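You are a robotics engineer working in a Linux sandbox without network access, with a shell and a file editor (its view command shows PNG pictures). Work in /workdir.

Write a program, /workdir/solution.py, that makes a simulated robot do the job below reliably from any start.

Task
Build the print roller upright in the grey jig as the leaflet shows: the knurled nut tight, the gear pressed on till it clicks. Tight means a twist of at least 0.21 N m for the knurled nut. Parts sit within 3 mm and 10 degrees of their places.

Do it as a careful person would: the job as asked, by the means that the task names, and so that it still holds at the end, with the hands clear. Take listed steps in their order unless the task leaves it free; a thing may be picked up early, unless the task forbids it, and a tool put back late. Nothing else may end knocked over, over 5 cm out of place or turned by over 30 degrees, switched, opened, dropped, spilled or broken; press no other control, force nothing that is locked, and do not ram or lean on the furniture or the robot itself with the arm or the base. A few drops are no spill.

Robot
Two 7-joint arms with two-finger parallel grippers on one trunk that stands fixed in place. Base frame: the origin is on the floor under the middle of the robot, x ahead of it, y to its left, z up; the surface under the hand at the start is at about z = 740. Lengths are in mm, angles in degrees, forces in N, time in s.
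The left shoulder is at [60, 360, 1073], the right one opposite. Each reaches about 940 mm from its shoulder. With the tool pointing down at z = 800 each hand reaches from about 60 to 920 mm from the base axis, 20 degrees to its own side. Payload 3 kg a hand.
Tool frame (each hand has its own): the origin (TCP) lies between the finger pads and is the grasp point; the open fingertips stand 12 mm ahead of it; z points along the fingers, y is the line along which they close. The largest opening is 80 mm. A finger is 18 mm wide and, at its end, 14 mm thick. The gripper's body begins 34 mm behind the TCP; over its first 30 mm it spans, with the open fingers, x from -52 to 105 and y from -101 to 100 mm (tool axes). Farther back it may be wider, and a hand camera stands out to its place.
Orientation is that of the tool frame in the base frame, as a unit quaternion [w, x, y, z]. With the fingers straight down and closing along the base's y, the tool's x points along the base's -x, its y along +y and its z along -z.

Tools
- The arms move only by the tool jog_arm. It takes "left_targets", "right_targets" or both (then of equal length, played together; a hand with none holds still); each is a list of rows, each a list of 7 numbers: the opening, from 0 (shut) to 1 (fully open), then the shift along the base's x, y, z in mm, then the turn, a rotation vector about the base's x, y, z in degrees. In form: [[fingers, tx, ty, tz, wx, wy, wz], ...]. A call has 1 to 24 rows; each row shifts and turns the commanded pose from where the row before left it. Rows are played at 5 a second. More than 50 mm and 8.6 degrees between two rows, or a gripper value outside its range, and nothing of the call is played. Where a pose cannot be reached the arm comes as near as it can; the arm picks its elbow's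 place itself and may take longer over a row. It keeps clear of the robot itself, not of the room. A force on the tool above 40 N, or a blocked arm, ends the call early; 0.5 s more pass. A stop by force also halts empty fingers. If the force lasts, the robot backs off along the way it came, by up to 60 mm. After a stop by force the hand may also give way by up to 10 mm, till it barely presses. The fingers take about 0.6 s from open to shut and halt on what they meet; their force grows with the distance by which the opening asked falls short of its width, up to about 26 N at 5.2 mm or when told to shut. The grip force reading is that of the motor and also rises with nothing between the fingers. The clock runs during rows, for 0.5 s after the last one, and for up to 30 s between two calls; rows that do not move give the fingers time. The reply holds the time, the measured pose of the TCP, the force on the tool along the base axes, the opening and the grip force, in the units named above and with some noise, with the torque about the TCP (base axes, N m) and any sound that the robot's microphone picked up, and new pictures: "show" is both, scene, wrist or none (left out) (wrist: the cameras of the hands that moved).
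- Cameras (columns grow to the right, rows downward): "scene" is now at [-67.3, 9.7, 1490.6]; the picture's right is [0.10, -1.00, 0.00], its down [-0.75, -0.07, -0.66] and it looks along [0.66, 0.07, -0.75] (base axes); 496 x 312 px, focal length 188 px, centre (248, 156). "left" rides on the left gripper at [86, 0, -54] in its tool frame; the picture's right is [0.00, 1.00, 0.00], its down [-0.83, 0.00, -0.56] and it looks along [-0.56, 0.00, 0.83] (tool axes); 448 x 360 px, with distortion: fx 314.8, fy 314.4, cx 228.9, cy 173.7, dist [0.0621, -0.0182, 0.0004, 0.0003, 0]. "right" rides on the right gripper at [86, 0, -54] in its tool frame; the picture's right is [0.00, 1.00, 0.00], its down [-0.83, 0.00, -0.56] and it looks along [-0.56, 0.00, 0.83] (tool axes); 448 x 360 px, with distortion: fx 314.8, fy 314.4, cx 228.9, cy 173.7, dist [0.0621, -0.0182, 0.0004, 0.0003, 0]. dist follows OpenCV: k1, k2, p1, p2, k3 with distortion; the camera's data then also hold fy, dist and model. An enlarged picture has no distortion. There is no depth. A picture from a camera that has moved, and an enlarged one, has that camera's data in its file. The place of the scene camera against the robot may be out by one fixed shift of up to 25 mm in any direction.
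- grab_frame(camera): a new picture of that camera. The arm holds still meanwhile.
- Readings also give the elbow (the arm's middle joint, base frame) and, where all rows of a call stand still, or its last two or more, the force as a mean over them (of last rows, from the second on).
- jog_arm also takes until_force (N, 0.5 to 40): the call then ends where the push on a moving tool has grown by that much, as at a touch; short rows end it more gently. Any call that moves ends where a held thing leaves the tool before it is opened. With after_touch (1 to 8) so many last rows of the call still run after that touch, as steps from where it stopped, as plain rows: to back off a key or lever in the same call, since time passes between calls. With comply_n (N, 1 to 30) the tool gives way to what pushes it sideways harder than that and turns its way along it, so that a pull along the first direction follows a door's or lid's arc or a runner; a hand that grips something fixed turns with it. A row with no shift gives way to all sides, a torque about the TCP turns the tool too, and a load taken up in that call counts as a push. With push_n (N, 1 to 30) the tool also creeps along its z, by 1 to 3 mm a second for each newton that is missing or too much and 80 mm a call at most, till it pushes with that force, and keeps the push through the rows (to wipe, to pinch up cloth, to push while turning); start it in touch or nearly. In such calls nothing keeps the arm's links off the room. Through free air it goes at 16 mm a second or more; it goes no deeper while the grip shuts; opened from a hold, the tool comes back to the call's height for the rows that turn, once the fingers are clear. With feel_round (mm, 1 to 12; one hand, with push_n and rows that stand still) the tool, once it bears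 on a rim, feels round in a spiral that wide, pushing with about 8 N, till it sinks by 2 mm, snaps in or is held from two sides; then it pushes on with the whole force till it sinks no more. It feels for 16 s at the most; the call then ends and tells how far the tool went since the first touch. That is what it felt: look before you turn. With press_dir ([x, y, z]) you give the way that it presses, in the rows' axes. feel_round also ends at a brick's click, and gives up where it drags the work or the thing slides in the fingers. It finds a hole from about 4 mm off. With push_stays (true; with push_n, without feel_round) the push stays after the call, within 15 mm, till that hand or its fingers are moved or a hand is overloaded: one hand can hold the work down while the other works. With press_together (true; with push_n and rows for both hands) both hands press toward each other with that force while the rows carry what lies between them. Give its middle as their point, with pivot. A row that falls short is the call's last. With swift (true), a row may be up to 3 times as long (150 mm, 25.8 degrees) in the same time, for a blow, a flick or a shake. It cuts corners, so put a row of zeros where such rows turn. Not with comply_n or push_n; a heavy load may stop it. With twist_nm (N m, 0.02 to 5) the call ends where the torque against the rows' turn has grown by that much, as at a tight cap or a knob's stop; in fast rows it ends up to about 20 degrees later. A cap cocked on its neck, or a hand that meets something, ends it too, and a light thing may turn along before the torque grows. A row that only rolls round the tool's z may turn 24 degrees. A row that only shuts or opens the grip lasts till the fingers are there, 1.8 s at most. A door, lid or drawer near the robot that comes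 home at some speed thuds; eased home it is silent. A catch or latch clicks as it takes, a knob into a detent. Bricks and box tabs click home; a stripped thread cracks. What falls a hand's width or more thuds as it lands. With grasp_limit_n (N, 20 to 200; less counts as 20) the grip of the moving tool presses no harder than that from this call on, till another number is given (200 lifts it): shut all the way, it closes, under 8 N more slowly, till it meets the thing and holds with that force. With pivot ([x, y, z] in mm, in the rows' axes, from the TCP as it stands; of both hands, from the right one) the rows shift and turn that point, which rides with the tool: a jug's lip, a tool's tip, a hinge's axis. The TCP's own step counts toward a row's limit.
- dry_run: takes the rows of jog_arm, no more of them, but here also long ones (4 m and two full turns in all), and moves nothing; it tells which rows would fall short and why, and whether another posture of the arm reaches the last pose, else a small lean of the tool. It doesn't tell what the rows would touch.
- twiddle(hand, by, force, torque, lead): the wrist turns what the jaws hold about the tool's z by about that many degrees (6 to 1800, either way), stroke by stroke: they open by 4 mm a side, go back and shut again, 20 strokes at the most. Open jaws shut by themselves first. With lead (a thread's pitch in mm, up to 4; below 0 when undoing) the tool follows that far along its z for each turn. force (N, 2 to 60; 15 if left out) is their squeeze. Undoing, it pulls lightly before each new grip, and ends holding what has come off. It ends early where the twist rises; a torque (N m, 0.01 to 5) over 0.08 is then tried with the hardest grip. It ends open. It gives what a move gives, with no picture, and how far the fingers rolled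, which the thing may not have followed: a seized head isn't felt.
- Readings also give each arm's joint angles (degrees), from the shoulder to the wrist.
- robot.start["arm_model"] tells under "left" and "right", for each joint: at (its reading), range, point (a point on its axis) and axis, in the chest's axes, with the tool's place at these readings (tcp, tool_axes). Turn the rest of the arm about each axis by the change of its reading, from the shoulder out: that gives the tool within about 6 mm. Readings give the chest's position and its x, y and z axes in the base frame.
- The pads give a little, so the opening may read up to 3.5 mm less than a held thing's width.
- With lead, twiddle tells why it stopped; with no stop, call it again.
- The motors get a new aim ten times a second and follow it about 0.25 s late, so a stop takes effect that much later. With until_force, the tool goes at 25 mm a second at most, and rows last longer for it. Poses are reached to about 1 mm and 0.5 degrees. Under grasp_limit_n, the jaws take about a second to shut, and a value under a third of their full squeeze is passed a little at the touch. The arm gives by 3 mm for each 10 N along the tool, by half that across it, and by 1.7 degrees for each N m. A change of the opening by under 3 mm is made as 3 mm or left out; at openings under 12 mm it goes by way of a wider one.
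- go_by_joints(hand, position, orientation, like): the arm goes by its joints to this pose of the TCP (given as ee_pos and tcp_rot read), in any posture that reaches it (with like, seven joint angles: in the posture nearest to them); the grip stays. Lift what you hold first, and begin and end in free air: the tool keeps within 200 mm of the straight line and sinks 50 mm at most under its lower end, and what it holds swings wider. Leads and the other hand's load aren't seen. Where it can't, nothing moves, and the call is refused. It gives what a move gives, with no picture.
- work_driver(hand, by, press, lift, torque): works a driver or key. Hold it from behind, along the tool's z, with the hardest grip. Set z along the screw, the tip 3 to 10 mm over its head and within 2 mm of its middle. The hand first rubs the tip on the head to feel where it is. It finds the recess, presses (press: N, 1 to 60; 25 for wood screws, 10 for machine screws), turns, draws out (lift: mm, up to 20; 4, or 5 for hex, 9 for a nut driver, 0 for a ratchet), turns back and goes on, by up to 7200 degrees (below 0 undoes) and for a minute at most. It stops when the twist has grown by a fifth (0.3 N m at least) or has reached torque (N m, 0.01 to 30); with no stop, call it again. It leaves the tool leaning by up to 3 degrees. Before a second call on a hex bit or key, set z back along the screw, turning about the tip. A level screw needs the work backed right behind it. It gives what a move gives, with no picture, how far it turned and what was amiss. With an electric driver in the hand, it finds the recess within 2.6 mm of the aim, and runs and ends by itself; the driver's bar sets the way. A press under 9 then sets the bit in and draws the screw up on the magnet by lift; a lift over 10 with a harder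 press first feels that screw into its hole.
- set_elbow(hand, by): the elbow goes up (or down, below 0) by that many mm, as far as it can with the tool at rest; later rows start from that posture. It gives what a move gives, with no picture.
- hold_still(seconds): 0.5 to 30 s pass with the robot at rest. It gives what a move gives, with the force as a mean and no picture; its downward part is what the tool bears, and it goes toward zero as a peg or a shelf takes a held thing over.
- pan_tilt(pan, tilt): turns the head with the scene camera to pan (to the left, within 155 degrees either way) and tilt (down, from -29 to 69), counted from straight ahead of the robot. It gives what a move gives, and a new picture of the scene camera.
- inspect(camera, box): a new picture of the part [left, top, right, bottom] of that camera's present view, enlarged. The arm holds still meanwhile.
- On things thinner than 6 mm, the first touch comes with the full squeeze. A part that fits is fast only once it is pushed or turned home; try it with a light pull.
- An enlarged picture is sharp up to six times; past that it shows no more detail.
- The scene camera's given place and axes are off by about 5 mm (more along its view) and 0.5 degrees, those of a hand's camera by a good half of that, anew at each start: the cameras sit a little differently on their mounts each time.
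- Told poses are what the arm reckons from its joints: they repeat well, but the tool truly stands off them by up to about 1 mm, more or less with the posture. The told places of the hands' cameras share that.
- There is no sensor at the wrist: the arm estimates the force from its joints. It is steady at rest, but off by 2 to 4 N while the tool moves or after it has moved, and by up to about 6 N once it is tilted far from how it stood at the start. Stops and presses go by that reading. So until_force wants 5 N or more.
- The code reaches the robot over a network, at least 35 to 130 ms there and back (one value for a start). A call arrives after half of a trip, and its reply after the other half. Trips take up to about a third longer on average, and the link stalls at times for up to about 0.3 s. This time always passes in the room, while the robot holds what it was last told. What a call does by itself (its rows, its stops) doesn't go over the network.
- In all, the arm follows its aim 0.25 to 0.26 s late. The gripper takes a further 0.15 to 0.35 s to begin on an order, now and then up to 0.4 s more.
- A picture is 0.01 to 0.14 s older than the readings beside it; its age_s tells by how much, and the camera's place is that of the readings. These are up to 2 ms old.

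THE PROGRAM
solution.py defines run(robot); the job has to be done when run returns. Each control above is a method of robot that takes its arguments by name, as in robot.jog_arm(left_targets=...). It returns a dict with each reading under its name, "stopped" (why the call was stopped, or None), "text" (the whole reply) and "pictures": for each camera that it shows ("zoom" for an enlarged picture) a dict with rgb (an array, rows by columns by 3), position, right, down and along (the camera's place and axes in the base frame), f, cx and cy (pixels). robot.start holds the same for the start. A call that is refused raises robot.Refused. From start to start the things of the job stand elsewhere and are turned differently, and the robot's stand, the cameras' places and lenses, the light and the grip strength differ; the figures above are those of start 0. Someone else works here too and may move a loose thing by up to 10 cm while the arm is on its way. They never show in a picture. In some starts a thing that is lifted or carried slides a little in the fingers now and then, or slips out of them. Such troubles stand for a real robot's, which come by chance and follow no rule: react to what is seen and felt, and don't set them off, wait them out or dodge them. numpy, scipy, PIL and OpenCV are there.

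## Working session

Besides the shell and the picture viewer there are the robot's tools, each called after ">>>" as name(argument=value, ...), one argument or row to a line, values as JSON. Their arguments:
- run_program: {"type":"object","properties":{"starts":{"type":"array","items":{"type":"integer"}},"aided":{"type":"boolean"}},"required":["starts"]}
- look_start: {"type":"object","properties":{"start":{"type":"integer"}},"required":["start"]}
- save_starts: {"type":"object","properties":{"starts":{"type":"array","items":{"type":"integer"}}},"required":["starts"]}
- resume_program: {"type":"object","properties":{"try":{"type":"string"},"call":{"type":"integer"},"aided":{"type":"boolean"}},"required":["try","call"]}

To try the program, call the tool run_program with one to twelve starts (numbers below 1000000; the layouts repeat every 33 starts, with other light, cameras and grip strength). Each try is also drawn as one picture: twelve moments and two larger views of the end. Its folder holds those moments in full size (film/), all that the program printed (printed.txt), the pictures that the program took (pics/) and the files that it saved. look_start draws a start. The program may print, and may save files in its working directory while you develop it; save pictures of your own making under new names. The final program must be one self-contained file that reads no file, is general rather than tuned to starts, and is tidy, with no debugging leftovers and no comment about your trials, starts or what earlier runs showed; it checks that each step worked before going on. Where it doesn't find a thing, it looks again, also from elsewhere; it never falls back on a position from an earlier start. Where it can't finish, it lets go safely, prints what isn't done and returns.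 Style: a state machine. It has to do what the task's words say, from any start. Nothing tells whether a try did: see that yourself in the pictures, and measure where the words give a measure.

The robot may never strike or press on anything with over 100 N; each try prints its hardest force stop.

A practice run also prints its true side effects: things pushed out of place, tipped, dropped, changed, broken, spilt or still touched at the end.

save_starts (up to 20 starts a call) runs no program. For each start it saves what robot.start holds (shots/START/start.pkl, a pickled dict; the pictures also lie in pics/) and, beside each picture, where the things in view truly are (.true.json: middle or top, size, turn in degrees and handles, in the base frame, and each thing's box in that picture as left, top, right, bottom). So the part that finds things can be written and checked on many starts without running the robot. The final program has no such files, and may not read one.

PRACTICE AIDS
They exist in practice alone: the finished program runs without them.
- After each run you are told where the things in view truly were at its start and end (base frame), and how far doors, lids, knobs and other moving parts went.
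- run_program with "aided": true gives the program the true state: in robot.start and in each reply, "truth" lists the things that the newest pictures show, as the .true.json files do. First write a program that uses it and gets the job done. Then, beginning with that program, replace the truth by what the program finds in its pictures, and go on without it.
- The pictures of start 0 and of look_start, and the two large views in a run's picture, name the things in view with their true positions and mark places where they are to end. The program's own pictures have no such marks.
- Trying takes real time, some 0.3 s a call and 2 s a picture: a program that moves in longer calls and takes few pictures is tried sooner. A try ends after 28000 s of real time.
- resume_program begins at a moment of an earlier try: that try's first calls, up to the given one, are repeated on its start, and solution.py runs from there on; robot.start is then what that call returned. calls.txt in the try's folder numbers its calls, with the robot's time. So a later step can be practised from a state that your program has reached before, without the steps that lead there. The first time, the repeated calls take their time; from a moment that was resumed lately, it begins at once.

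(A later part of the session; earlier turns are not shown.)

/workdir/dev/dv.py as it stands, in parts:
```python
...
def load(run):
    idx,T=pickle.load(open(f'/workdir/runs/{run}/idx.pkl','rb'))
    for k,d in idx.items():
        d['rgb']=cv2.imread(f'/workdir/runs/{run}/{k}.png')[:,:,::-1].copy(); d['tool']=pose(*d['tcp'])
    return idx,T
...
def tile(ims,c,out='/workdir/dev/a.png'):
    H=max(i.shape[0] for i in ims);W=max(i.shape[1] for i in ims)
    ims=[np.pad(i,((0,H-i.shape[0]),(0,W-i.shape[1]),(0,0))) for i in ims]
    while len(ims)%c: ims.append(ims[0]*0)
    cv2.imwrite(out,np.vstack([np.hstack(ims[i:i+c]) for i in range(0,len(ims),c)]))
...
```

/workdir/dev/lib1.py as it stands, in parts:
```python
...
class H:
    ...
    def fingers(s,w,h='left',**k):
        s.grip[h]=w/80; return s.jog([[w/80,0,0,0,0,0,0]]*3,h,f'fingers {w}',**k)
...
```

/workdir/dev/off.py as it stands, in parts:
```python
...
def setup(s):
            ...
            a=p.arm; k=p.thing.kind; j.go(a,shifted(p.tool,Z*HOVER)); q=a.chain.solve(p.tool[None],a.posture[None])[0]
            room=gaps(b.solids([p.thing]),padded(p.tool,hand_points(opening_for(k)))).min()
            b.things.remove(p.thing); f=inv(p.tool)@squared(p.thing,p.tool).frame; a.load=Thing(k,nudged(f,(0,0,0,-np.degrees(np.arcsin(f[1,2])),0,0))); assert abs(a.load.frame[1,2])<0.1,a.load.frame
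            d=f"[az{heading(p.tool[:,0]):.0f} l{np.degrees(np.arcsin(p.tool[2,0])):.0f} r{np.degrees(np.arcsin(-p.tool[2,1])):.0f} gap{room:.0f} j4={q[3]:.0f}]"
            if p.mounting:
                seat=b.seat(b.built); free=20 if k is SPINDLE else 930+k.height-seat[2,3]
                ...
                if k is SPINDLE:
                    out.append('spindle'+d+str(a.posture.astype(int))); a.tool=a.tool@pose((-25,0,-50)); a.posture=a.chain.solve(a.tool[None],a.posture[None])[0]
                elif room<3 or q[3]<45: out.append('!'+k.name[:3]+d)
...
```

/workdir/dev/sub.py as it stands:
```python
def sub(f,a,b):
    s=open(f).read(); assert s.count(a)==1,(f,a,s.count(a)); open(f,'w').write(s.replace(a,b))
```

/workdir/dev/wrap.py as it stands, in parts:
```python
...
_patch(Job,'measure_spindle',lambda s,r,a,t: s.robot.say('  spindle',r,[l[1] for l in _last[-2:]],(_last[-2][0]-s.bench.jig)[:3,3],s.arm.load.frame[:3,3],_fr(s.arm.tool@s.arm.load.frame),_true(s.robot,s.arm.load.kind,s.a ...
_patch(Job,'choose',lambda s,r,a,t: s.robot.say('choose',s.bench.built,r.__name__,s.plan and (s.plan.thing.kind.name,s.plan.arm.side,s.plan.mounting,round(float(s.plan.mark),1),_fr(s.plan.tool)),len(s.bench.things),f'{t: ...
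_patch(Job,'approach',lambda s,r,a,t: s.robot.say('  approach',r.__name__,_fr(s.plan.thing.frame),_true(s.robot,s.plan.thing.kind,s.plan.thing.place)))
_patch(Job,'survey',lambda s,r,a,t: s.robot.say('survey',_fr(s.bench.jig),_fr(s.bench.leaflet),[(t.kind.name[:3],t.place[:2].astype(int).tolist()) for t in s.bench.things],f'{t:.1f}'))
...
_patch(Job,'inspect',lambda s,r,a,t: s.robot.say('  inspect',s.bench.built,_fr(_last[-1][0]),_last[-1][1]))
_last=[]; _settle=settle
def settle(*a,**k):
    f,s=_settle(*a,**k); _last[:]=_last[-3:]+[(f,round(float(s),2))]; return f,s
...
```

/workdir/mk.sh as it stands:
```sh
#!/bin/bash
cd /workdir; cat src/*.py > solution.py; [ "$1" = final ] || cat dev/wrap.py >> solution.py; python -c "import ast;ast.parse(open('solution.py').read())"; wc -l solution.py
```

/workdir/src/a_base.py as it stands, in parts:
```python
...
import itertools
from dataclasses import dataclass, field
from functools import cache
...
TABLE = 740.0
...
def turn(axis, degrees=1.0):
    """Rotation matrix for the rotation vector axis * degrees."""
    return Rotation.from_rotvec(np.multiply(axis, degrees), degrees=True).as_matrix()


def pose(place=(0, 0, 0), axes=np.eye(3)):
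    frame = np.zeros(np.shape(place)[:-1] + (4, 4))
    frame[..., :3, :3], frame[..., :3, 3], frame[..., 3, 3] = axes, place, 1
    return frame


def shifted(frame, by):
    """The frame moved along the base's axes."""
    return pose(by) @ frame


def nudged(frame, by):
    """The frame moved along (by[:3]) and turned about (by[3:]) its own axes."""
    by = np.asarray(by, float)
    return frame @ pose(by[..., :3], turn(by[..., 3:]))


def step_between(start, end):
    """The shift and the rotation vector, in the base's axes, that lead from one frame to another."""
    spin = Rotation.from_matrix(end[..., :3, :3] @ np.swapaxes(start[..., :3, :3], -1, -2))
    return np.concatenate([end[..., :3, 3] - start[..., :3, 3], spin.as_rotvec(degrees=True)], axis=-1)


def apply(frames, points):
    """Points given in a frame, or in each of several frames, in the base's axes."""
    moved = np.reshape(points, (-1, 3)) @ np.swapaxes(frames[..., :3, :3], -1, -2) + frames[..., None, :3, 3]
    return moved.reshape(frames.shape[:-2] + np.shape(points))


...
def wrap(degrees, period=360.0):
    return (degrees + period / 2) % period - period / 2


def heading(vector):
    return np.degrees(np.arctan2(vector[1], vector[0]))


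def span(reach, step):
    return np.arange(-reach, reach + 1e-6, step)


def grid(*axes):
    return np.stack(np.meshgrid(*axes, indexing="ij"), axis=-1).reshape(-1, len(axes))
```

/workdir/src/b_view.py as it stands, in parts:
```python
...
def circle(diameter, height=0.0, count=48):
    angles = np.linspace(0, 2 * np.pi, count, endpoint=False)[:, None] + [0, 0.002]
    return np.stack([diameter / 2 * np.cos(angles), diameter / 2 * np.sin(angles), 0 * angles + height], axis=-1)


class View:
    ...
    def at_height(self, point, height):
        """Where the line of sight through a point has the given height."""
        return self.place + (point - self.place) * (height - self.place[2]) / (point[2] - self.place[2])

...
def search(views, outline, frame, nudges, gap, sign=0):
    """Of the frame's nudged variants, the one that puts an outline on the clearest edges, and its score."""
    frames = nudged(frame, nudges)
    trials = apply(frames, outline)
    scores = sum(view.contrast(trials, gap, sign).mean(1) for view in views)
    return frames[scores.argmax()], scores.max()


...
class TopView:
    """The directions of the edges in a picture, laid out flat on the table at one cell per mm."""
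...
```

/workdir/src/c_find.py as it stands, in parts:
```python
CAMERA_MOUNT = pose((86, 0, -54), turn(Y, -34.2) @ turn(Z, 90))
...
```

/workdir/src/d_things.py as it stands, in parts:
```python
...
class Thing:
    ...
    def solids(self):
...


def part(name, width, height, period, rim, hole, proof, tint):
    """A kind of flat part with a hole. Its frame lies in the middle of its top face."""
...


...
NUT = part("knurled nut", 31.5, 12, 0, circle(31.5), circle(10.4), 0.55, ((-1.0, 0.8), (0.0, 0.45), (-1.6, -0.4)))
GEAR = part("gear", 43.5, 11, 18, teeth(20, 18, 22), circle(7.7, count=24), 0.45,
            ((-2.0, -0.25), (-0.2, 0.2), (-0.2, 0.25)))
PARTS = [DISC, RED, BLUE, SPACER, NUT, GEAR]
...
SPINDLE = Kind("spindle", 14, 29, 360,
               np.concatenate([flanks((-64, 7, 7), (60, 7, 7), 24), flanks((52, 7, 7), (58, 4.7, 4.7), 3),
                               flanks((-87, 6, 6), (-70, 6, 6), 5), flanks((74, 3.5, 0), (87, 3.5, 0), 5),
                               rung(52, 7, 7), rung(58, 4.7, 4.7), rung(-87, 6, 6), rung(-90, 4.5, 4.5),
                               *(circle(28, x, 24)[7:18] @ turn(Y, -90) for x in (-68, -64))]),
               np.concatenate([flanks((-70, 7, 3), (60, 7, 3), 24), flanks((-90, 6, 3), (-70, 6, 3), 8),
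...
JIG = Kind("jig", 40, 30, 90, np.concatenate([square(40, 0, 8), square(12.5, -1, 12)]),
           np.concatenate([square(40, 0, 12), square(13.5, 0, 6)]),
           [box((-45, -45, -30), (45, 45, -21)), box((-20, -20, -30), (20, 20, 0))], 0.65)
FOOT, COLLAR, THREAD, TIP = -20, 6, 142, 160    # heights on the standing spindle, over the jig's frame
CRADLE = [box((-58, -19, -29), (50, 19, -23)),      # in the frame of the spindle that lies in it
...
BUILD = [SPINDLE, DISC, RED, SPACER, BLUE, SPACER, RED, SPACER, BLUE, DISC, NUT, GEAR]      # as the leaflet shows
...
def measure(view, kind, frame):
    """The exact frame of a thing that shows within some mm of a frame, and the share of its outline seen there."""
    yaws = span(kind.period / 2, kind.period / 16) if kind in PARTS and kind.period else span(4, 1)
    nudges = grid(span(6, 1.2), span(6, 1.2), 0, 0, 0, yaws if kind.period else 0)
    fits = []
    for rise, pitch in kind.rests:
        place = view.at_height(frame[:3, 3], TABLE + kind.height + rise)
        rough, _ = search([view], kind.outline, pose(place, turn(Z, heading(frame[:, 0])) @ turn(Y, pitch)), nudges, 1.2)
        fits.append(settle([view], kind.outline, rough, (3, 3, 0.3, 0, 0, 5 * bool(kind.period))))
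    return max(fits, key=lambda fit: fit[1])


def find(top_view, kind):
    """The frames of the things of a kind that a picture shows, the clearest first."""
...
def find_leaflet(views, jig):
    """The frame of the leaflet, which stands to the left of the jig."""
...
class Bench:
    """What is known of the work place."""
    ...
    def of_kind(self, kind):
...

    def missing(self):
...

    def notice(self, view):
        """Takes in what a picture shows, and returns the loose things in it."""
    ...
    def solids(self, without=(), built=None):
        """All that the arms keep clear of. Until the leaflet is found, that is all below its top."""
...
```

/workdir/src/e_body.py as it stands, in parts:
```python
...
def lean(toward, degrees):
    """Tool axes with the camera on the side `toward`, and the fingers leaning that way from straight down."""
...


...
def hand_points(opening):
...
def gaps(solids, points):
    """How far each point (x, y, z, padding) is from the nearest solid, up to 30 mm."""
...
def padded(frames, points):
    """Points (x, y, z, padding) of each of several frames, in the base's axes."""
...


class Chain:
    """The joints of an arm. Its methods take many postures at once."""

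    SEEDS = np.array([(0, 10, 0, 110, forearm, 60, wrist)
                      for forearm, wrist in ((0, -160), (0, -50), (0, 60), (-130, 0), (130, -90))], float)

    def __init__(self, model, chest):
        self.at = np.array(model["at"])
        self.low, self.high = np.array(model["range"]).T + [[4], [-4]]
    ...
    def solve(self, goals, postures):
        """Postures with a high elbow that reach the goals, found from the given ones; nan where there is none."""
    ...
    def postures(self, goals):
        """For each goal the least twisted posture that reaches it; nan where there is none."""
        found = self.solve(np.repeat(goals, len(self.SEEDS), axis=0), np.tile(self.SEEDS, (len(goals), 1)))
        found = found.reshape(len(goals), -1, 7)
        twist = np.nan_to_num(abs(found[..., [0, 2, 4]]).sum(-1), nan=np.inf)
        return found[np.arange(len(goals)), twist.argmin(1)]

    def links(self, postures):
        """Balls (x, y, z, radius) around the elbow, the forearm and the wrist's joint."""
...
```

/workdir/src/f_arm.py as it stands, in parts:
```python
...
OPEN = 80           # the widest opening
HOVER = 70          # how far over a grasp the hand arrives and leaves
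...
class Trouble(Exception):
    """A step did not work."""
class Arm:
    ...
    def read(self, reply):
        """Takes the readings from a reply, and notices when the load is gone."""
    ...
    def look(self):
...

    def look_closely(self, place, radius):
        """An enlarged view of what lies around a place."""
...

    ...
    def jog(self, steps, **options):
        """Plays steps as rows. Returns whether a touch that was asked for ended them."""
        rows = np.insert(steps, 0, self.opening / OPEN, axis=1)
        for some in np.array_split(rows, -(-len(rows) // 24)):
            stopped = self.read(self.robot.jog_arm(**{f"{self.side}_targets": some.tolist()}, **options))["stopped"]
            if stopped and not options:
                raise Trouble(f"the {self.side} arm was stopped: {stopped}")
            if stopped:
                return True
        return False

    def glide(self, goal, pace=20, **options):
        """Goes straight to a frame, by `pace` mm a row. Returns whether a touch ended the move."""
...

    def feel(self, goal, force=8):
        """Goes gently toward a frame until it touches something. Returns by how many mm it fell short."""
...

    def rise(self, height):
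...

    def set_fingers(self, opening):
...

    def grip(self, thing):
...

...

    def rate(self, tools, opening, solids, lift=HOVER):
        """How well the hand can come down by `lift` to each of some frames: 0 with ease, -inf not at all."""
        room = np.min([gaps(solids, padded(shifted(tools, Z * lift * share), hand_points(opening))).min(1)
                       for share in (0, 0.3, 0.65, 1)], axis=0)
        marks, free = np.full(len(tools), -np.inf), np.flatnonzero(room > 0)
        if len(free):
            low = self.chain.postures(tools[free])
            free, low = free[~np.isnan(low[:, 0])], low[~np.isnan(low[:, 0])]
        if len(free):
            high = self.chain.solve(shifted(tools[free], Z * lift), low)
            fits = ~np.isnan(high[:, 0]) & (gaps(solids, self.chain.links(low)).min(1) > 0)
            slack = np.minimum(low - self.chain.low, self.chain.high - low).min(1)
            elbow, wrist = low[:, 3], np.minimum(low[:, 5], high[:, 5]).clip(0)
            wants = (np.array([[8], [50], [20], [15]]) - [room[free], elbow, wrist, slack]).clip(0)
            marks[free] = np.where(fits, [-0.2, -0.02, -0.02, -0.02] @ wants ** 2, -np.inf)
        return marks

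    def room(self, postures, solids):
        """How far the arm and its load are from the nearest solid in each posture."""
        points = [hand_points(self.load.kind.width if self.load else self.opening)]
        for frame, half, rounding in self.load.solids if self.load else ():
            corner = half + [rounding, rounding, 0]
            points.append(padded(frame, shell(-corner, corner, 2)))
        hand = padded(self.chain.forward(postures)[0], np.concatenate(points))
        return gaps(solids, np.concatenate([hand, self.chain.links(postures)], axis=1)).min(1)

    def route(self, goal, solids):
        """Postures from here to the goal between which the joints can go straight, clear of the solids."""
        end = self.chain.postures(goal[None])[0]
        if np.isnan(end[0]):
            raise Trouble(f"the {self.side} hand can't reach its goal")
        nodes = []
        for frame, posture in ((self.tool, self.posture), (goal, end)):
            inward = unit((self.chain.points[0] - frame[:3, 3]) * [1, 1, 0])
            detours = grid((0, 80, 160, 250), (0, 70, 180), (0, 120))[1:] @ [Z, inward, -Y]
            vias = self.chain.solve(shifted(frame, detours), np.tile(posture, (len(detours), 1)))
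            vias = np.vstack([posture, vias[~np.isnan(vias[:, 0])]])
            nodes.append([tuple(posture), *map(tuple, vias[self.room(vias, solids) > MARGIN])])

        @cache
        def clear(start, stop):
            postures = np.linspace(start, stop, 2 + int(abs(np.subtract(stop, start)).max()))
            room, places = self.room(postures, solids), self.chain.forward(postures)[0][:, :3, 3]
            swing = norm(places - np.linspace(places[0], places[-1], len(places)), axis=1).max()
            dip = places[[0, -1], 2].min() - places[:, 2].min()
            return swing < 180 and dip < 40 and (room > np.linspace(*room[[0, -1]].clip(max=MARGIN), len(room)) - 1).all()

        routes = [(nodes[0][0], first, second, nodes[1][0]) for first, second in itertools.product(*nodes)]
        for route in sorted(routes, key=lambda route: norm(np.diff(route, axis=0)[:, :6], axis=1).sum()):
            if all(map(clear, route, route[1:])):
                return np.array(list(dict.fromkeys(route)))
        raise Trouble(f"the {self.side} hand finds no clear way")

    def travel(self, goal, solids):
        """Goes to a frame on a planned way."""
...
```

```bash
cd /workdir; cat runs/034_start4/log.txt
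```

```text
grip  None 0.0 30.6 -0.11 [-4.0, 85.0, 105.0]
turn 0.15 stopped in row 4 (left hand): the torque grew by the amount asked; the commanded pose is n None -5.4 30.6 -0.11 [-3.0, 85.0, 99.0]
    regrip  None -5.4 30.6 -0.1 [-3.0, 85.0, 99.0]
turn 0.15 stopped in row 3 (left hand): the torque grew by the amount asked; the commanded pose is n None -7.8 30.6 0.02 [-3.0, 86.0, 97.0]
    regrip  None -7.8 30.6 0.04 [-3.0, 86.0, 97.0]
turn 0.2 stopped in row 11 (left hand): the torque grew by the amount asked; the commanded pose is  None -27.2 30.6 0.14 [-4.0, 83.0, 78.0]
    regrip  None -27.2 30.6 0.13 [-4.0, 83.0, 78.0]
turn 0.2 stopped in row 5 (left hand): the torque grew by the amount asked; the commanded pose is n None -33.7 30.6 -0.01 [-3.0, 83.0, 72.0]
    regrip  None -33.7 30.6 -0.04 [-3.0, 83.0, 72.0]
turn 0.25 stopped in row 3 (left hand): the torque grew by the amount asked; the commanded pose is n None -34.6 30.6 -0.01 [-3.0, 83.0, 71.0]
    regrip  None -34.6 30.6 0.0 [-3.0, 83.0, 71.0]
turn 0.25 stopped in row 3 (left hand): the torque grew by the amount asked; the commanded pose is n None -36.4 30.6 0.0 [-2.0, 83.0, 70.0]
    regrip  None -36.4 30.6 -0.03 [-2.0, 83.0, 70.0]
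turn 0.3 stopped in row 3 (left hand): the torque grew by the amount asked; the commanded pose is n None -38.6 30.6 -0.06 [-3.0, 82.0, 67.0]
    regrip  None -38.6 30.6 -0.06 [-3.0, 82.0, 67.0]
turn 0.3 stopped in row 3 (left hand): the torque grew by the amount asked; the commanded pose is n None -39.8 30.6 0.0 [-4.0, 82.0, 67.0]
    regrip  None -39.8 30.6 -0.02 [-4.0, 82.0, 67.0]
turn 0.35 stopped in row 3 (left hand): the torque grew by the amount asked; the commanded pose is n None -40.5 30.6 0.05 [-3.0, 83.0, 66.0]
    regrip  None -40.5 30.6 0.03 [-3.0, 83.0, 66.0]
turn 0.35 stopped in row 3 (left hand): the torque grew by the amount asked; the commanded pose is n None -42.1 30.6 0.05 [-4.0, 81.0, 65.0]
    regrip  None -42.0 30.6 -0.06 [-4.0, 81.0, 65.0]
turn 0.4 stopped in row 3 (left hand): the torque grew by the amount asked; the commanded pose is n None -44.0 30.8 0.05 [-4.0, 81.0, 64.0]
    regrip  None -43.9 30.8 0.02 [-4.0, 81.0, 64.0]
turn 0.4 stopped in row 3 (left hand): the torque grew by the amount asked; the commanded pose is n None -45.2 31.0 -0.05 [-3.0, 82.0, 65.0]
    regrip  None -45.2 31.0 -0.07 [-3.0, 83.0, 66.0]
turn 0.45 stopped in row 15 (left hand): the torque grew by the amount asked; the commanded pose is  None -73.0 30.6 0.05 [-4.0, 81.0, 63.0]
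    regrip  None -72.9 30.6 0.0 [-4.0, 81.0, 64.0]
turn 0.45 stopped in row 3 (left hand): the torque grew by the amount asked; the commanded pose is n None -73.9 30.6 -0.08 [-4.0, 81.0, 63.0]
    regrip  None -73.8 30.6 -0.12 [-4.0, 81.0, 63.0]
turn 0.5 stopped in row 16 (left hand): the torque grew by the amount asked; the commanded pose is  None -102.9 30.6 -0.09 [-4.0, 81.0, 63.0]
    regrip  None -102.8 30.6 -0.06 [-4.0, 82.0, 63.0]
turn 0.6  None -150.8 31.4 0.1 [-4.0, 80.0, 61.0]
    regrip  None -150.7 31.4 -0.04 [-4.0, 81.0, 62.0]
back  None -143.9 31.4 -0.06 [3.0, 88.0, 69.0]
open  None -143.9 48.3 -0.07 [3.0, 88.0, 69.0]
```

```bash
cd /workdir; python - <<'E'
import sys; sys.path.insert(0,'dev')
from sub import sub
sub('src/a_base.py',"from dataclasses import dataclass, field","from dataclasses import dataclass")
sub('src/a_base.py','''def nudged(frame, by):''','''def yawed(frame, degrees):
    """The frame turned about the vertical through its origin."""
    return pose(frame[:3, 3], turn(Z, degrees) @ frame[:3, :3])


def nudged(frame, by):''')
sub('src/d_things.py','''        place = view.at_height(frame[:3, 3], TABLE + kind.height + rise)
        rough, _ = search([view], kind.outline, pose(place, turn(Z, heading(frame[:, 0])) @ turn(Y, pitch)), nudges, 1.2)
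        fits.append(settle([view], kind.outline, rough, (3, 3, 0.3, 0, 0, 5 * bool(kind.period))))
''','''        height = TABLE + kind.height + rise
        fit = pose(view.at_height(frame[:3, 3], height), turn(Z, heading(frame[:, 0])) @ turn(Y, pitch))
        fit, _ = search([view], kind.outline, fit, nudges, 1.2)
        fit, share = settle([view], kind.outline, fit, (3, 3, 0.3, 0, 0, 5 * bool(kind.period)))
        fits.append((pose(view.at_height(fit[:3, 3], height), fit[:3, :3]), share))
''')
f='src/f_arm.py'
s=open(f).read()
a=s.index("    def rate(self"); b=s.index("    def room(self")
s=s[:a]+'''    def rate(self, tools, opening, solids, lift=HOVER):
        """How well the hand can come down by `lift` to each of some frames: 0 with ease, -inf not at all."""
        room = np.min([gaps(solids, padded(shifted(tools, Z * lift * share), hand_points(opening))).min(1)
                       for share in (0, 0.3, 0.65, 1)], axis=0)
        marks, free = np.full(len(tools), -np.inf), np.flatnonzero(room > 0)
        high = self.chain.postures(shifted(tools[free], Z * lift))
        free, high = free[reached(high)], high[reached(high)]
        low = self.chain.solve(tools[free], high)
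        free, ends = free[reached(low)], np.stack([high, low])[:, reached(low)]
        slack = np.minimum(ends - self.chain.low, self.chain.high - ends).min((0, 2))
        elbow, wrist = ends[..., [3, 5]].min(0).T
        wants = (np.array([[8], [50], [20], [15]]) - [room[free], elbow, wrist, slack]).clip(0)
        fits = gaps(solids, self.chain.links(ends[1])).min(1) > 0
        marks[free[fits]] = [-0.2, -0.02, -0.02, -0.04] @ wants[:, fits] ** 2
        return marks

'''+s[b:]
s=s.replace("if np.isnan(end[0]):","if not reached(end):").replace("vias[~np.isnan(vias[:, 0])]","vias[reached(vias)]")
open(f,'w').write(s)
sub('src/e_body.py','''class Chain:''','''def reached(postures):
    return ~np.isnan(postures[..., 0])


class Chain:''')
sub('src/e_body.py',"found.reshape(len(goals), -1, 7)","found.reshape(len(goals), len(self.SEEDS), 7)")
E
cd dev; cat > t1.py <<'E'
from off import *
import scipy; print(scipy.__version__)
j=setup(4)
print(j.left.rate(np.array([pose((500,100,700),lean(0,0))]),40,j.bench.solids()))
print(j.left.rate(np.array([pose((1500,100,900),lean(0,0))]),40,j.bench.solids()))
print(j.left.rate(np.array([pose((500,100,900),lean(0,0))]),40,j.bench.solids()))
E
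python t1.py
```

```text
1.16.1
[-inf]
[-inf]
[0.]
```

```bash
cd /workdir; cp src/g_job.py dev/g_job_v1.py; cat > src/g_job.py <<'E'


# ---------------------------------------------------------------- ways to hold the tool

SLANT = 40          # of the fingers that thread a part, so that the spindle passes in front of the palm
HIGH = 1070         # a height at which the hands are over everything


def aimed_at(place, ways):
    """For each way (toward, slant, height) to hold the tool, its frame with a place in the middle of its picture."""
    tools = np.array([pose(Z * height, lean(toward, slant)) for toward, slant, height in ways])
    sights, eyes = (tools @ CAMERA_MOUNT)[:, :3, 2:].transpose(2, 0, 1)
    return shifted(tools, place - eyes - sights * ((place - eyes) / sights[:, 2:])[:, 2:])


def opening_for(kind):
    return kind.width + (22 if kind is SPINDLE else 14)


def depth_below(axes, opening):
    """How far the hand reaches below its TCP."""
    return (hand_points(opening)[:, :3] @ -axes[2, :3]).max()


def over(thing, toward, slant, short=0.0):
    """The tool's frame for a grasp of a lying part, with the fingertips just over what it lies on."""
    axes = lean(toward, slant)
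    height = depth_below(axes, opening_for(thing.kind)) + 1.5 - thing.kind.height
    return pose(thing.place + Z * height - turn(Z, toward) @ X * short, axes)


def mounting_grasps(thing):
    """The grasps in which a thing can go straight onto the roller, and what speaks against each."""
    kind, yaw = thing.kind, heading(thing.frame[:, 0])
    if kind is SPINDLE:
        rolls = span(30, 2.5)
        tools = nudged(thing.frame, grid(0, 0, 0, 180 + rolls, 0, 0)) @ pose(-2 * Z)
        tools[:, 2, 3] = [max(tool[2, 3], TABLE + 1.5 + depth_below(tool, opening_for(kind))) for tool in tools]
        return tools, abs(rolls) / 1.5
    if kind in (NUT, GEAR):
        tools = [over(thing, yaw + toward, 0) for toward in range(9, 360, 18)]
    else:
        tools = [over(thing, yaw + toward, SLANT, short=2) for toward in range(0, 360, kind.period or 15)]
    return np.array(tools), np.array([abs(wrap(heading(tool[:, 0]) - 80)) / 60 for tool in tools])


def any_grasps(thing):
    """The grasps in which a part can be moved elsewhere, and what speaks against each."""
    ways = [(toward, *way) for toward in range(0, 360, 10)
            for way in ((0, 0), (15, 0), (28, 0), (40, 2), (45, thing.kind.height / 2))]
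    return np.array([over(thing, *way) for way in ways]), np.dot(ways, [0, 0.02, 0.3])


def hooks(thing, opening):
    """The tool's frames with the edge of one fingertip in a part's hole."""
    return np.array([pose(thing.place - 3 * Z, lean(toward, slant)) @ pose((9, side * (opening / 2 + 7), -12))
                     for toward, slant, side in grid(span(40, 10), (30, 42), (1, -1))])


def squared(thing, frame):
    """A thing with the one of its look-alike frames whose x is nearest to that of another frame."""
    yaw, period = wrap(heading(frame[:, 0]) - heading(thing.frame[:, 0])), thing.kind.period
    return Thing(thing.kind, yawed(thing.frame, yaw - wrap(yaw, period) if period else yaw))


@dataclass
class Plan:
    thing: Thing
    arm: Arm
    tool: np.ndarray    # where the hand takes hold
    opening: float
    purpose: str        # "mount", "set aside" or "slide"
    mark: float         # how easy it is; -inf if it is impossible


def best_of(plans):
    return max(plans, key=lambda plan: plan.mark)


# ---------------------------------------------------------------- the state machine

class Job:
    """Each state is a method that does one step, checks it and returns the next state."""

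    STATIONS = ((400, 320), (400, 0), (620, 0), (840, 0), (840, 300), (620, 320))
    MORE_STATIONS = ((510, 430), (330, 420), (330, 160), (330, -130), (510, -150), (730, -150), (900, 150), (680, 160))
    FEELING = ((0, 0, 0), (0, 0, 0), (0, 2, 0), (0, -2, 0), (2, 0, 0), (-2, 0, 0), (0, 0, 4), (0, 0, -4))   # x, y, yaw
    MOST_TROUBLES = 10

    def __init__(self, robot):
        self.robot, self.bench = robot, Bench()
        self.left = Arm(robot, "left", pose((400, 280, 1100), lean(90, 0)))
        self.right = Arm(robot, "right", pose((400, -430, 1100), lean(180, 0)))
        self.arm = self.right       # the one at work
        self.plan = None
        self.tried = []             # the tool's frames of the plans that were begun

    def run(self):
        state, troubles = self.prepare, 0
        while state:
            try:
                state = state()
            except (Trouble, self.robot.Refused) as trouble:
                print(f"{state.__name__}: {trouble}")
                troubles += 1
                state = None if state == self.give_up else self.recover if troubles < self.MOST_TROUBLES else self.give_up
        left = [kind.name for kind in BUILD[self.bench.built:]]
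        print(f"Not done: {', '.join(left)}" if left else "The print roller is built.")

    # moving and seeing

    def go(self, arm, goal):
        """Takes an arm to a frame, once the other one is out of its way."""
        other = self.left if arm is self.right else self.right
        if self.arm is other:
            other.travel(other.rest, self.bench.solids() + arm.solids())
            self.arm = arm
        arm.travel(goal, self.bench.solids() + other.solids())

    def over_jig(self, height, back=0):
        """The tool's frame over the jig, slanted as it is to thread a part."""
        return self.bench.jig @ pose(Z * height, turn(Z, self.bench.toward)) @ pose(-X * back, lean(0, SLANT))

    def look_down_at(self, place):
        """A view from high up of a place on the table; None if the left hand can't get one."""
        ways = grid(range(0, 360, 45), (34, 20, 5), HIGH)
        tools = aimed_at((*place[:2], TABLE), ways)
        marks = self.left.rate(tools, OPEN, self.bench.solids(), lift=0) + 0.2 * ways[:, 1]
        marks -= 0.01 * norm(step_between(self.left.tool, tools)[:, 3:], axis=1)
        if marks.max() == -np.inf:
            return None
        self.go(self.left, tools[marks.argmax()])
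        return self.left.look()

    def measure_load(self):
        """Sees how a part really sits between the fingers. Returns whether it was seen."""
        arm, kind = self.arm, self.arm.load.kind
        view = arm.look()
        frame = arm.tool @ arm.load.frame
        for nudges in (grid(span(9, 1), span(1, 1), span(9, 1), 0, span(12, 3), 0),
                       grid(span(1, 0.5), span(1, 0.5), span(1, 1), 0, 0, span(8, 1) if kind.period else 0)):
            frame, _ = search([view], kind.outline, frame, nudges, 0.8)
        frame, share = settle([view], kind.outline, frame, (3, 1, 3, 1, 3, 3 * bool(kind.period)), (1.2, 0.7, 0.5))
        if share > 0.8 * kind.proof:
            arm.load.frame = inv(arm.tool) @ frame
        return share > 0.8 * kind.proof

    def measure_spindle(self):
        """Sees with the other hand's camera how the held spindle stands to the socket. Returns whether it was seen."""
        left, right, jig = self.left, self.right, self.bench.jig
        solids, middle = self.bench.solids() + left.solids(), jig[:3, 3] + 75 * Z
        ways = grid((-90, -105, -120), (-25, -32), (1000, 1040, 1080))
        tools = aimed_at(middle, ways)
        right.travel(tools[np.argmax(right.rate(tools, OPEN, solids, lift=0) + ways @ [0.2, 0, -0.01])], solids)
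        view = right.look_closely(middle, 110)
        right.travel(right.rest, solids)
        seen, _ = search([view], JIG.outline, jig, grid(span(10, 0.5), 0, span(10, 0.5), 0, 0, 0), 0.8)
        seen, jig_share = settle([view], JIG.outline, seen, (2, 0, 2, 0, 0, 0), (1, 0.5))
        view.place = view.place + (jig - seen)[:3, 3]
        outline, frame = SPINDLE.outline @ turn(X, -90), left.tool @ left.load.frame
        frame, _ = search([view], outline, frame, grid(span(14, 1), 0, span(10, 1), 0, span(15, 0.75), 0), 1.0)
        frame, share = settle([view], outline, frame, (2, 0, 2, 0, 2, 0), (1.2, 0.7, 0.5))
        if min(share, jig_share) > 0.5:
            left.load.frame = inv(left.tool) @ frame
        return min(share, jig_share) > 0.5

    # planning

    def choice(self, thing, arm, tools, drawbacks, opening, purpose, solids):
        """The plan with the best of some frames of the tool. Those that were tried before count for less."""
        repeats = sum(norm(step_between(tried, tools), axis=1) < 20 for tried in self.tried)
        marks = arm.rate(tools, opening, solids) - drawbacks - 3 * repeats
        return Plan(thing, arm, tools[marks.argmax()], opening, purpose, marks.max())

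    def plan_for(self, thing, purpose, without=(), built=None):
        """The best way to get hold of a thing."""
        solids, opening = self.bench.solids([thing, *without], built), opening_for(thing.kind)
        if purpose == "mount":
            return self.choice(thing, self.left, *mounting_grasps(thing), opening, purpose, solids)
        if purpose == "slide":
            return best_of(self.choice(thing, self.left, hooks(thing, opening), 15, opening, purpose, solids)
                           for opening in (25, 38, 55, 75))
        tools, drawbacks = any_grasps(thing)
        return best_of(self.choice(thing, arm, tools, drawbacks + bother, opening, purpose, solids)
                       for arm, bother in ((self.left, 6), (self.right, 10)))

    def plans(self):
        """What might be taken next, in order of preference."""
        bench, kind = self.bench, BUILD[self.bench.built]
        parts = sorted((thing for thing in bench.things if thing.kind in PARTS), key=lambda thing: thing.place[0])
        for thing in parts:         # first the parts that the standing roller would make hard to get at
            if kind is SPINDLE and thing.place[0] > bench.jig[0, 3] - 100:
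                now = self.plan_for(thing, "set aside")
                if all(now.mark > self.plan_for(thing, purpose, built=len(BUILD)).mark + 1
                       for purpose in ("mount", "set aside")):
                    yield now
        purposes = ["mount"] if kind is SPINDLE else ["mount", "set aside", "slide"]
        ways = list(itertools.product(bench.of_kind(kind), purposes))
        yield best_of(self.plan_for(*way) for way in ways)
        for way in ways:            # at last the neighbours that are in the hand's way
            plan = self.plan_for(*way, without=parts)
            hand = padded(plan.tool, hand_points(plan.opening))
            for other in parts:
                if plan.mark > -np.inf and other is not plan.thing and gaps(other.solids, hand).min() <= 0:
                    yield self.plan_for(other, "set aside")

    def free_place(self):
        """The tool's frame that sets the held part down where it can be taken for mounting."""
        arm, kind, solids = self.arm, self.arm.load.kind, self.bench.solids(built=len(BUILD))
        places = apply(self.bench.jig, grid(range(-390, -110, 25), range(-290, 130, 25), kind.height - JIG.height))
        others = np.array([thing.place for thing in self.bench.things] + [self.bench.jig[:3, 3]])
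        space = norm(places[:, None] - others, axis=-1).min(1)
        merit = np.minimum(space, 130) - 0.1 * norm(places - arm.tool[:3, 3], axis=1)
        for place in places[space > 70][np.argsort(-merit[space > 70])]:
            frames = np.array([pose(place, turn(Z, yaw)) for yaw in range(0, 360, 15)])
            tools = frames @ inv(arm.load.frame)
            marks = arm.rate(tools, opening_for(kind), solids)
            marks -= 0.02 * norm(step_between(arm.tool, tools)[:, 3:], axis=1)
            for best in np.argsort(-marks)[:4]:
                if marks[best] > -np.inf and self.plan_for(Thing(kind, frames[best]), "mount", built=len(BUILD)).mark > -4:
                    return tools[best]
        raise Trouble(f"there is no free place for the {kind.name}")

    # the states

    def prepare(self):
        for arm in (self.left, self.right):
            arm.rise(HIGH)
        return self.survey

    def survey(self):
        """Looks over the whole table for the jig, the leaflet and the loose things."""
        bench, views = self.bench, []
        for stations in (self.STATIONS, self.MORE_STATIONS):
            views += filter(None, map(self.look_down_at, stations))
            jigs = (frame for view in reversed(views) for frame in find(TopView(view), JIG))
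            bench.jig = next(jigs, None)
            bench.leaflet = None if bench.jig is None else find_leaflet(views, bench.jig)
            if bench.leaflet is not None:
                for view in views:
                    bench.notice(view)
                return self.locate_socket
        raise Trouble("the jig and the leaflet aren't both in sight")

    def locate_socket(self):
        """Measures the socket where the camera will see the held parts, so that its errors cancel."""
        bench, sides = self.bench, (90, -90, 0)
        tools = np.array([bench.jig @ pose(30 * Z, lean(toward, SLANT)) for toward in sides])
        bench.toward = sides[np.argmax(self.left.rate(tools, OPEN, bench.solids(), lift=TIP + 20) - [0, 6, 6])]
        for height in (110, 30):
            self.go(self.left, self.over_jig(height))
            frame, share = measure(self.left.look(), JIG, bench.jig)
            if share < 0.8 * JIG.proof:
                bench.leaflet = None
                raise Trouble("the jig isn't where it was seen")
            bench.jig = frame
        self.left.rise(bench.jig[2, 3] + 110)
        return self.choose

    def seek(self):
        """Looks for what is missing: where it was lost, and then everywhere."""
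        stations = sorted(self.STATIONS + self.MORE_STATIONS, key=lambda place: norm(place - self.arm.tool[:2, 3]))
        for place in [self.arm.tool[:2, 3], *stations]:
            if view := self.look_down_at(place):
                self.bench.notice(view)
            if not self.bench.missing():
                return self.choose
        print(f"Not found: {', '.join(kind.name for kind in self.bench.missing())}")
        return self.give_up

    def choose(self):
        if self.bench.built == len(BUILD):
            return self.withdraw
        if self.bench.missing():
            return self.seek
        self.plan = next((plan for plan in self.plans() if plan.mark > -np.inf), None)
        if self.plan is None:
            print(f"No hand can get at the {BUILD[self.bench.built].name}.")
            return self.give_up
        self.tried.append(self.plan.tool)
        return self.approach

    def approach(self):
        """Goes over the thing and sees that it and its neighbours still lie as planned."""
        plan, arm, bench, kind = self.plan, self.plan.arm, self.bench, self.plan.thing.kind
        self.go(arm, shifted(plan.tool, Z * HOVER))
        view = arm.look()
        frame, share = measure(view, kind, plan.thing.frame)
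        bench.notice(view)
        bench.things = [thing for thing in bench.things
                        if thing.kind is not kind or norm(thing.place - plan.thing.place) > 20]
        if share < 0.9 * kind.proof:
            raise Trouble(f"the {kind.name} isn't where it was")
        thing = squared(Thing(kind, frame), plan.thing.frame)
        bench.things.append(thing)
        plan.thing, plan.tool = thing, thing.frame @ inv(plan.thing.frame) @ plan.tool
        room = gaps(bench.solids([thing]), padded(plan.tool, hand_points(plan.opening))).min()
        if room < -1.5 or norm(step_between(arm.tool, plan.tool)[3:]) > 10:
            return self.choose
        arm.set_fingers(plan.opening)
        arm.glide(shifted(plan.tool, Z * 45))
        return self.slide if plan.purpose == "slide" else self.pick

    def slide(self):
        """Draws a part that can't be grasped toward the robot, with a fingertip in its hole."""
        arm, thing = self.arm, self.plan.thing
        if arm.feel(shifted(self.plan.tool, -7 * Z), force=6) > 13:
            raise Trouble(f"the fingertip doesn't get down to the {thing.kind.name}")
        rim = np.insert(circle(thing.kind.width, -thing.kind.height)[:, 0], 3, 2, axis=1)
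        points = np.concatenate([padded(arm.tool, hand_points(arm.opening)), padded(thing.frame, rim)])
        solids = self.bench.solids([thing])
        pulls = [pull for pull in grid(range(-100, 1, 20), range(-60, 1, 15), 0)
                 if gaps(solids, padded(pose(np.linspace(pull / 8, pull, 8)), points)).min() > 0]
        pull = max(pulls, key=lambda pull: pull @ [-1, -0.7, 0], default=np.zeros(3))
        arm.glide(shifted(arm.tool, pull), pace=4)
        thing.frame = shifted(thing.frame, pull)
        arm.rise(arm.tool[2, 3] + HOVER)
        arm.set_fingers(OPEN)
        self.bench.notice(arm.look())
        if norm(pull) < 10:
            raise Trouble(f"the {thing.kind.name} is hemmed in")
        return self.choose

    def pick(self):
        plan, arm = self.plan, self.arm
        if arm.feel(plan.tool) > 3.5:
            raise Trouble(f"the fingers don't get down beside the {plan.thing.kind.name}")
        self.bench.things.remove(plan.thing)
        arm.grip(squared(plan.thing, plan.tool))
        arm.glide(shifted(plan.tool, Z * HOVER), pace=12)
        return self.mount if plan.purpose == "mount" else self.set_aside

    def set_aside(self):
        """Sets a part down on a free place, or the spindle back where it lay."""
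        arm, kind = self.arm, self.arm.load.kind
        tool = self.plan.tool if kind is SPINDLE else self.free_place()
        frame = self.plan.thing.frame if kind is SPINDLE else tool @ arm.load.frame
        self.go(arm, shifted(tool, Z * HOVER))
        if kind is not SPINDLE and self.measure_load():
            tool = frame @ inv(arm.load.frame)
        if arm.feel(tool) > 12:
            raise Trouble(f"something lies where the {kind.name} was to go")
        self.bench.things.append(Thing(kind, frame))
        arm.set_fingers(opening_for(kind))
        arm.rise(tool[2, 3] + HOVER)
        arm.set_fingers(OPEN)
        return self.choose

    def mount(self):
        """Lowers the spindle into its socket or a part onto the spindle, feeling around where it meets a rim."""
        arm, kind, tip = self.left, self.left.load.kind, self.bench.jig[2, 3] + TIP
        seat = self.bench.seat(self.bench.built)
        free = -FOOT if kind is SPINDLE else tip + kind.height - seat[2, 3]
        # It is lowered to `aim` mm over its seat, and is on its way home once it is within `enough`.
        aim, enough = {SPINDLE: (0, 5), NUT: (6, 14.5), GEAR: (0, 6)}.get(kind, (1.5, 6))
        arm.heard = ""
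        for x, y, yaw in self.FEELING:
            self.go(arm, shifted(seat, Z * (free + 20)) @ inv(arm.load.frame))
            if not (self.measure_spindle() if kind is SPINDLE else self.measure_load()):
                raise Trouble(f"the {kind.name} doesn't sit well in the fingers")
            tool = shifted(yawed(seat, yaw) @ inv(arm.load.frame), (x, y, 0))
            barred = 0 if kind is SPINDLE else max(tip - 95 - tool[2, 3], 0)        # by the camera's bracket
            arm.glide(shifted(tool, Z * (free + 6)))
            if aim + arm.feel(shifted(tool, Z * (aim + barred))) < enough:
                break
            arm.rise(tool[2, 3] + free + 20)
        else:
            raise Trouble(f"the {kind.name} doesn't go on")
        arm.set_fingers(OPEN)
        if kind is NUT:
            return self.screw_down
        if kind is SPINDLE:
            arm.glide(arm.tool @ pose((20, 0, -50)))
        else:
            arm.rise(tip + 35)
        return self.press if kind is GEAR else self.inspect

    def around_nut(self, height=0):
        """Takes the open fingers to the nut, which stands at some height over its seat."""
        self.left.travel(self.bench.seat(self.bench.built) @ pose(Z * (height + 2), lean(0, 0)), solids=[])

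    def screw_down(self):
        """Turns the nut until it meets the disc. Where it binds too early, it is turned back to find the thread."""
        arm, height = self.left, 9.0
        for _ in range(12):
            self.around_nut(max(height, 0))
            reply = arm.read(self.robot.twiddle(hand=arm.side, by=360, torque=0.2, lead=LEAD))
            height -= LEAD * reply["fingers rolled"] / 360
            if reply["stopped"] and height < 4 or height < -4:
                return self.tighten
            if reply["stopped"]:
                arm.read(self.robot.twiddle(hand=arm.side, by=-180, lead=-LEAD))
                arm.set_fingers(OPEN)
                height = min(height + LEAD / 2, 9.0)
        raise Trouble("the nut binds on its thread")

    def tighten(self):
        """Turns the nut with the hardest grip against ever more twist, well beyond the twist that is asked for."""
        arm, held = self.left, []
        for twist in (0.25, 0.3, 0.3, 0.35, 0.35, 0.4):
            arm.set_fingers(opening_for(NUT))
            self.around_nut()
            arm.set_fingers(0)
            if arm.jog(np.tile([0, 0, 0, 0, 0, -2], (20, 1)), twist_nm=twist):
                held.append(twist)
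        arm.glide(yawed(arm.tool, 5.5))     # the roller goes back to the middle of its play in the socket
        arm.set_fingers(OPEN)
        arm.rise(self.bench.jig[2, 3] + TIP + 35)
        if len(held) < 3:
            raise Trouble("the nut doesn't get tight")
        return self.inspect

    def press(self):
        """Presses the gear home with the fingertips, one on each side of the pin."""
        arm = self.left
        top = self.bench.seat(self.bench.built) @ pose(12 * Z, lean(0, 0))
        self.go(arm, shifted(top, 30 * Z))
        arm.set_fingers(13)
        arm.glide(shifted(top, 8 * Z))
        for force in (22, 30, 36):
            if "snap" not in arm.heard:
                arm.glide(shifted(top, -Z * force), pace=1.5, until_force=force)
                arm.glide(shifted(top, 8 * Z))
        arm.glide(shifted(top, 30 * Z))
        arm.set_fingers(OPEN)
        if "snap" not in arm.heard:
            raise Trouble("the gear doesn't click")
        return self.inspect

    def inspect(self):
        """Sees from above whether the thing of this step sits where it belongs."""
        kind = BUILD[self.bench.built]
        seat = shifted(self.bench.jig, COLLAR * Z) if kind is SPINDLE else self.bench.seat(self.bench.built)
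        rim = circle(28) if kind is SPINDLE else kind.outline[norm(kind.outline[:, 0], axis=1) > 12]
        self.go(self.left, self.over_jig(TIP + 35, back=20))
        view = self.left.look_closely(seat[:3, 3], 36)
        nudges = grid(span(2, 0.5), span(2, 0.5), 0, 0, 0, span(9, 1.5) if kind is GEAR else 0)
        frame, _ = search([view], rim, seat, nudges, 0.6)
        frame, share = settle([view], rim, frame, (1, 1, 2, 0, 0, 2 * (kind is GEAR)), (1, 0.6, 0.4))
        if share > 0.45 and (abs(frame - seat)[:3, 3] < (2.5, 2.5, 4.5)).all():
            self.bench.built += 1
        return self.choose

    def recover(self):
        """Gets the hand clear after a trouble, and goes on from what it then holds and sees."""
        arm, bench = self.arm, self.bench
        if bench.leaflet is None:
            return self.prepare
        at_roller = norm((arm.tool - bench.jig)[:2, 3]) < 40
        arm.rise(bench.jig[2, 3] + TIP + 45 if at_roller else TABLE + 20 + HOVER)
        if arm.load:
            return self.set_aside
        arm.set_fingers(OPEN)
        return self.inspect if at_roller and bench.built < len(BUILD) else self.choose

    def give_up(self):
        """Sets down what is held and takes the hands away."""
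        if self.arm.load:
            self.set_aside()
        return self.withdraw()

    def withdraw(self):
        self.go(self.arm, self.arm.rest)


def run(robot):
    Job(robot).run()
E
python - <<'E'
import sys; sys.path.insert(0,'dev')
from sub import sub
sub('src/d_things.py',"FOOT, COLLAR, THREAD, TIP = -20, 6, 142, 160    # heights on the standing spindle, over the jig's frame","FOOT, COLLAR, TIP = -20, 6, 160     # heights on the standing spindle, over the jig's frame\nLEAD = 1.5                          # of its thread")
sub('src/f_arm.py',"rows = np.insert(steps, 0,","rows = np.insert(np.asarray(steps, float), 0,")
sub('dev/wrap.py',"s.plan.mounting","s.plan.purpose")
sub('dev/wrap.py',"'  approach',r.__name__,","'  approach',r.__name__,_shares[-1],")
sub('dev/wrap.py',"_last=[];","_shares=[0]; _measure=measure\ndef measure(v,k,f):\n    import sys\n    r=_measure(v,k,f)\n    if sys._getframe(1).f_code.co_name=='approach': _shares[:]=[round(float(r[1]),2)]\n    return r\n_last=[];")
f='dev/off.py'
sub(f,"            b.things.remove(p.thing);","""            if p.purpose=='slide':
                th=p.thing; rim = np.insert(circle(k.width, -k.height)[:, 0], 3, 2, axis=1)
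                points = np.concatenate([padded(p.tool, hand_points(p.opening)), padded(th.frame, rim)]); solids=b.solids([th])
                pulls = [pull for pull in grid(range(-100, 1, 20), range(-60, 1, 15), 0) if gaps(solids, padded(pose(np.linspace(pull / 8, pull, 8)), points)).min() > 0]
                pull = max(pulls, key=lambda pull: pull @ [-1, -0.7, 0], default=np.zeros(3)); out.append(f'{b.built}:SLIDE {k.name[:3]}{th.place[:2]} o{p.opening} az{heading(p.tool[:,0]):.0f} m{p.mark:.0f} j4={q[3]:.0f} {pull}'); th.frame=shifted(th.frame,pull); continue
            b.things.remove(p.thing);""")
sub(f,"if p.mounting:","if p.purpose=='mount':")
sub(f,"hand_points(opening_for(k))","hand_points(p.opening)")
sub(f,"j4={q[3]:.0f}]","j4={q[3]:.0f} m{p.mark:.0f}]")
sub(f,"a.tool@pose((-25,0,-50))","a.tool@pose((20,0,-50))")
E
./mk.sh; cd dev; export OMP_NUM_THREADS=1; (python off.py $(seq 0 2 32) > o0.txt 2>&1 & python off.py $(seq 1 2 31) > o1.txt 2>&1; wait); sort -n o0.txt o1.txt | sed 's/spindle\[az[-0-9]* l[-0-9]* /sp[/; s/ r-\?0 / /g' | cut -c1-330
```

```text
1253 solution.py
Still running in the background as job /tmp/bash_jobs.1000/16a76e8cf575 (pid 4569).
```

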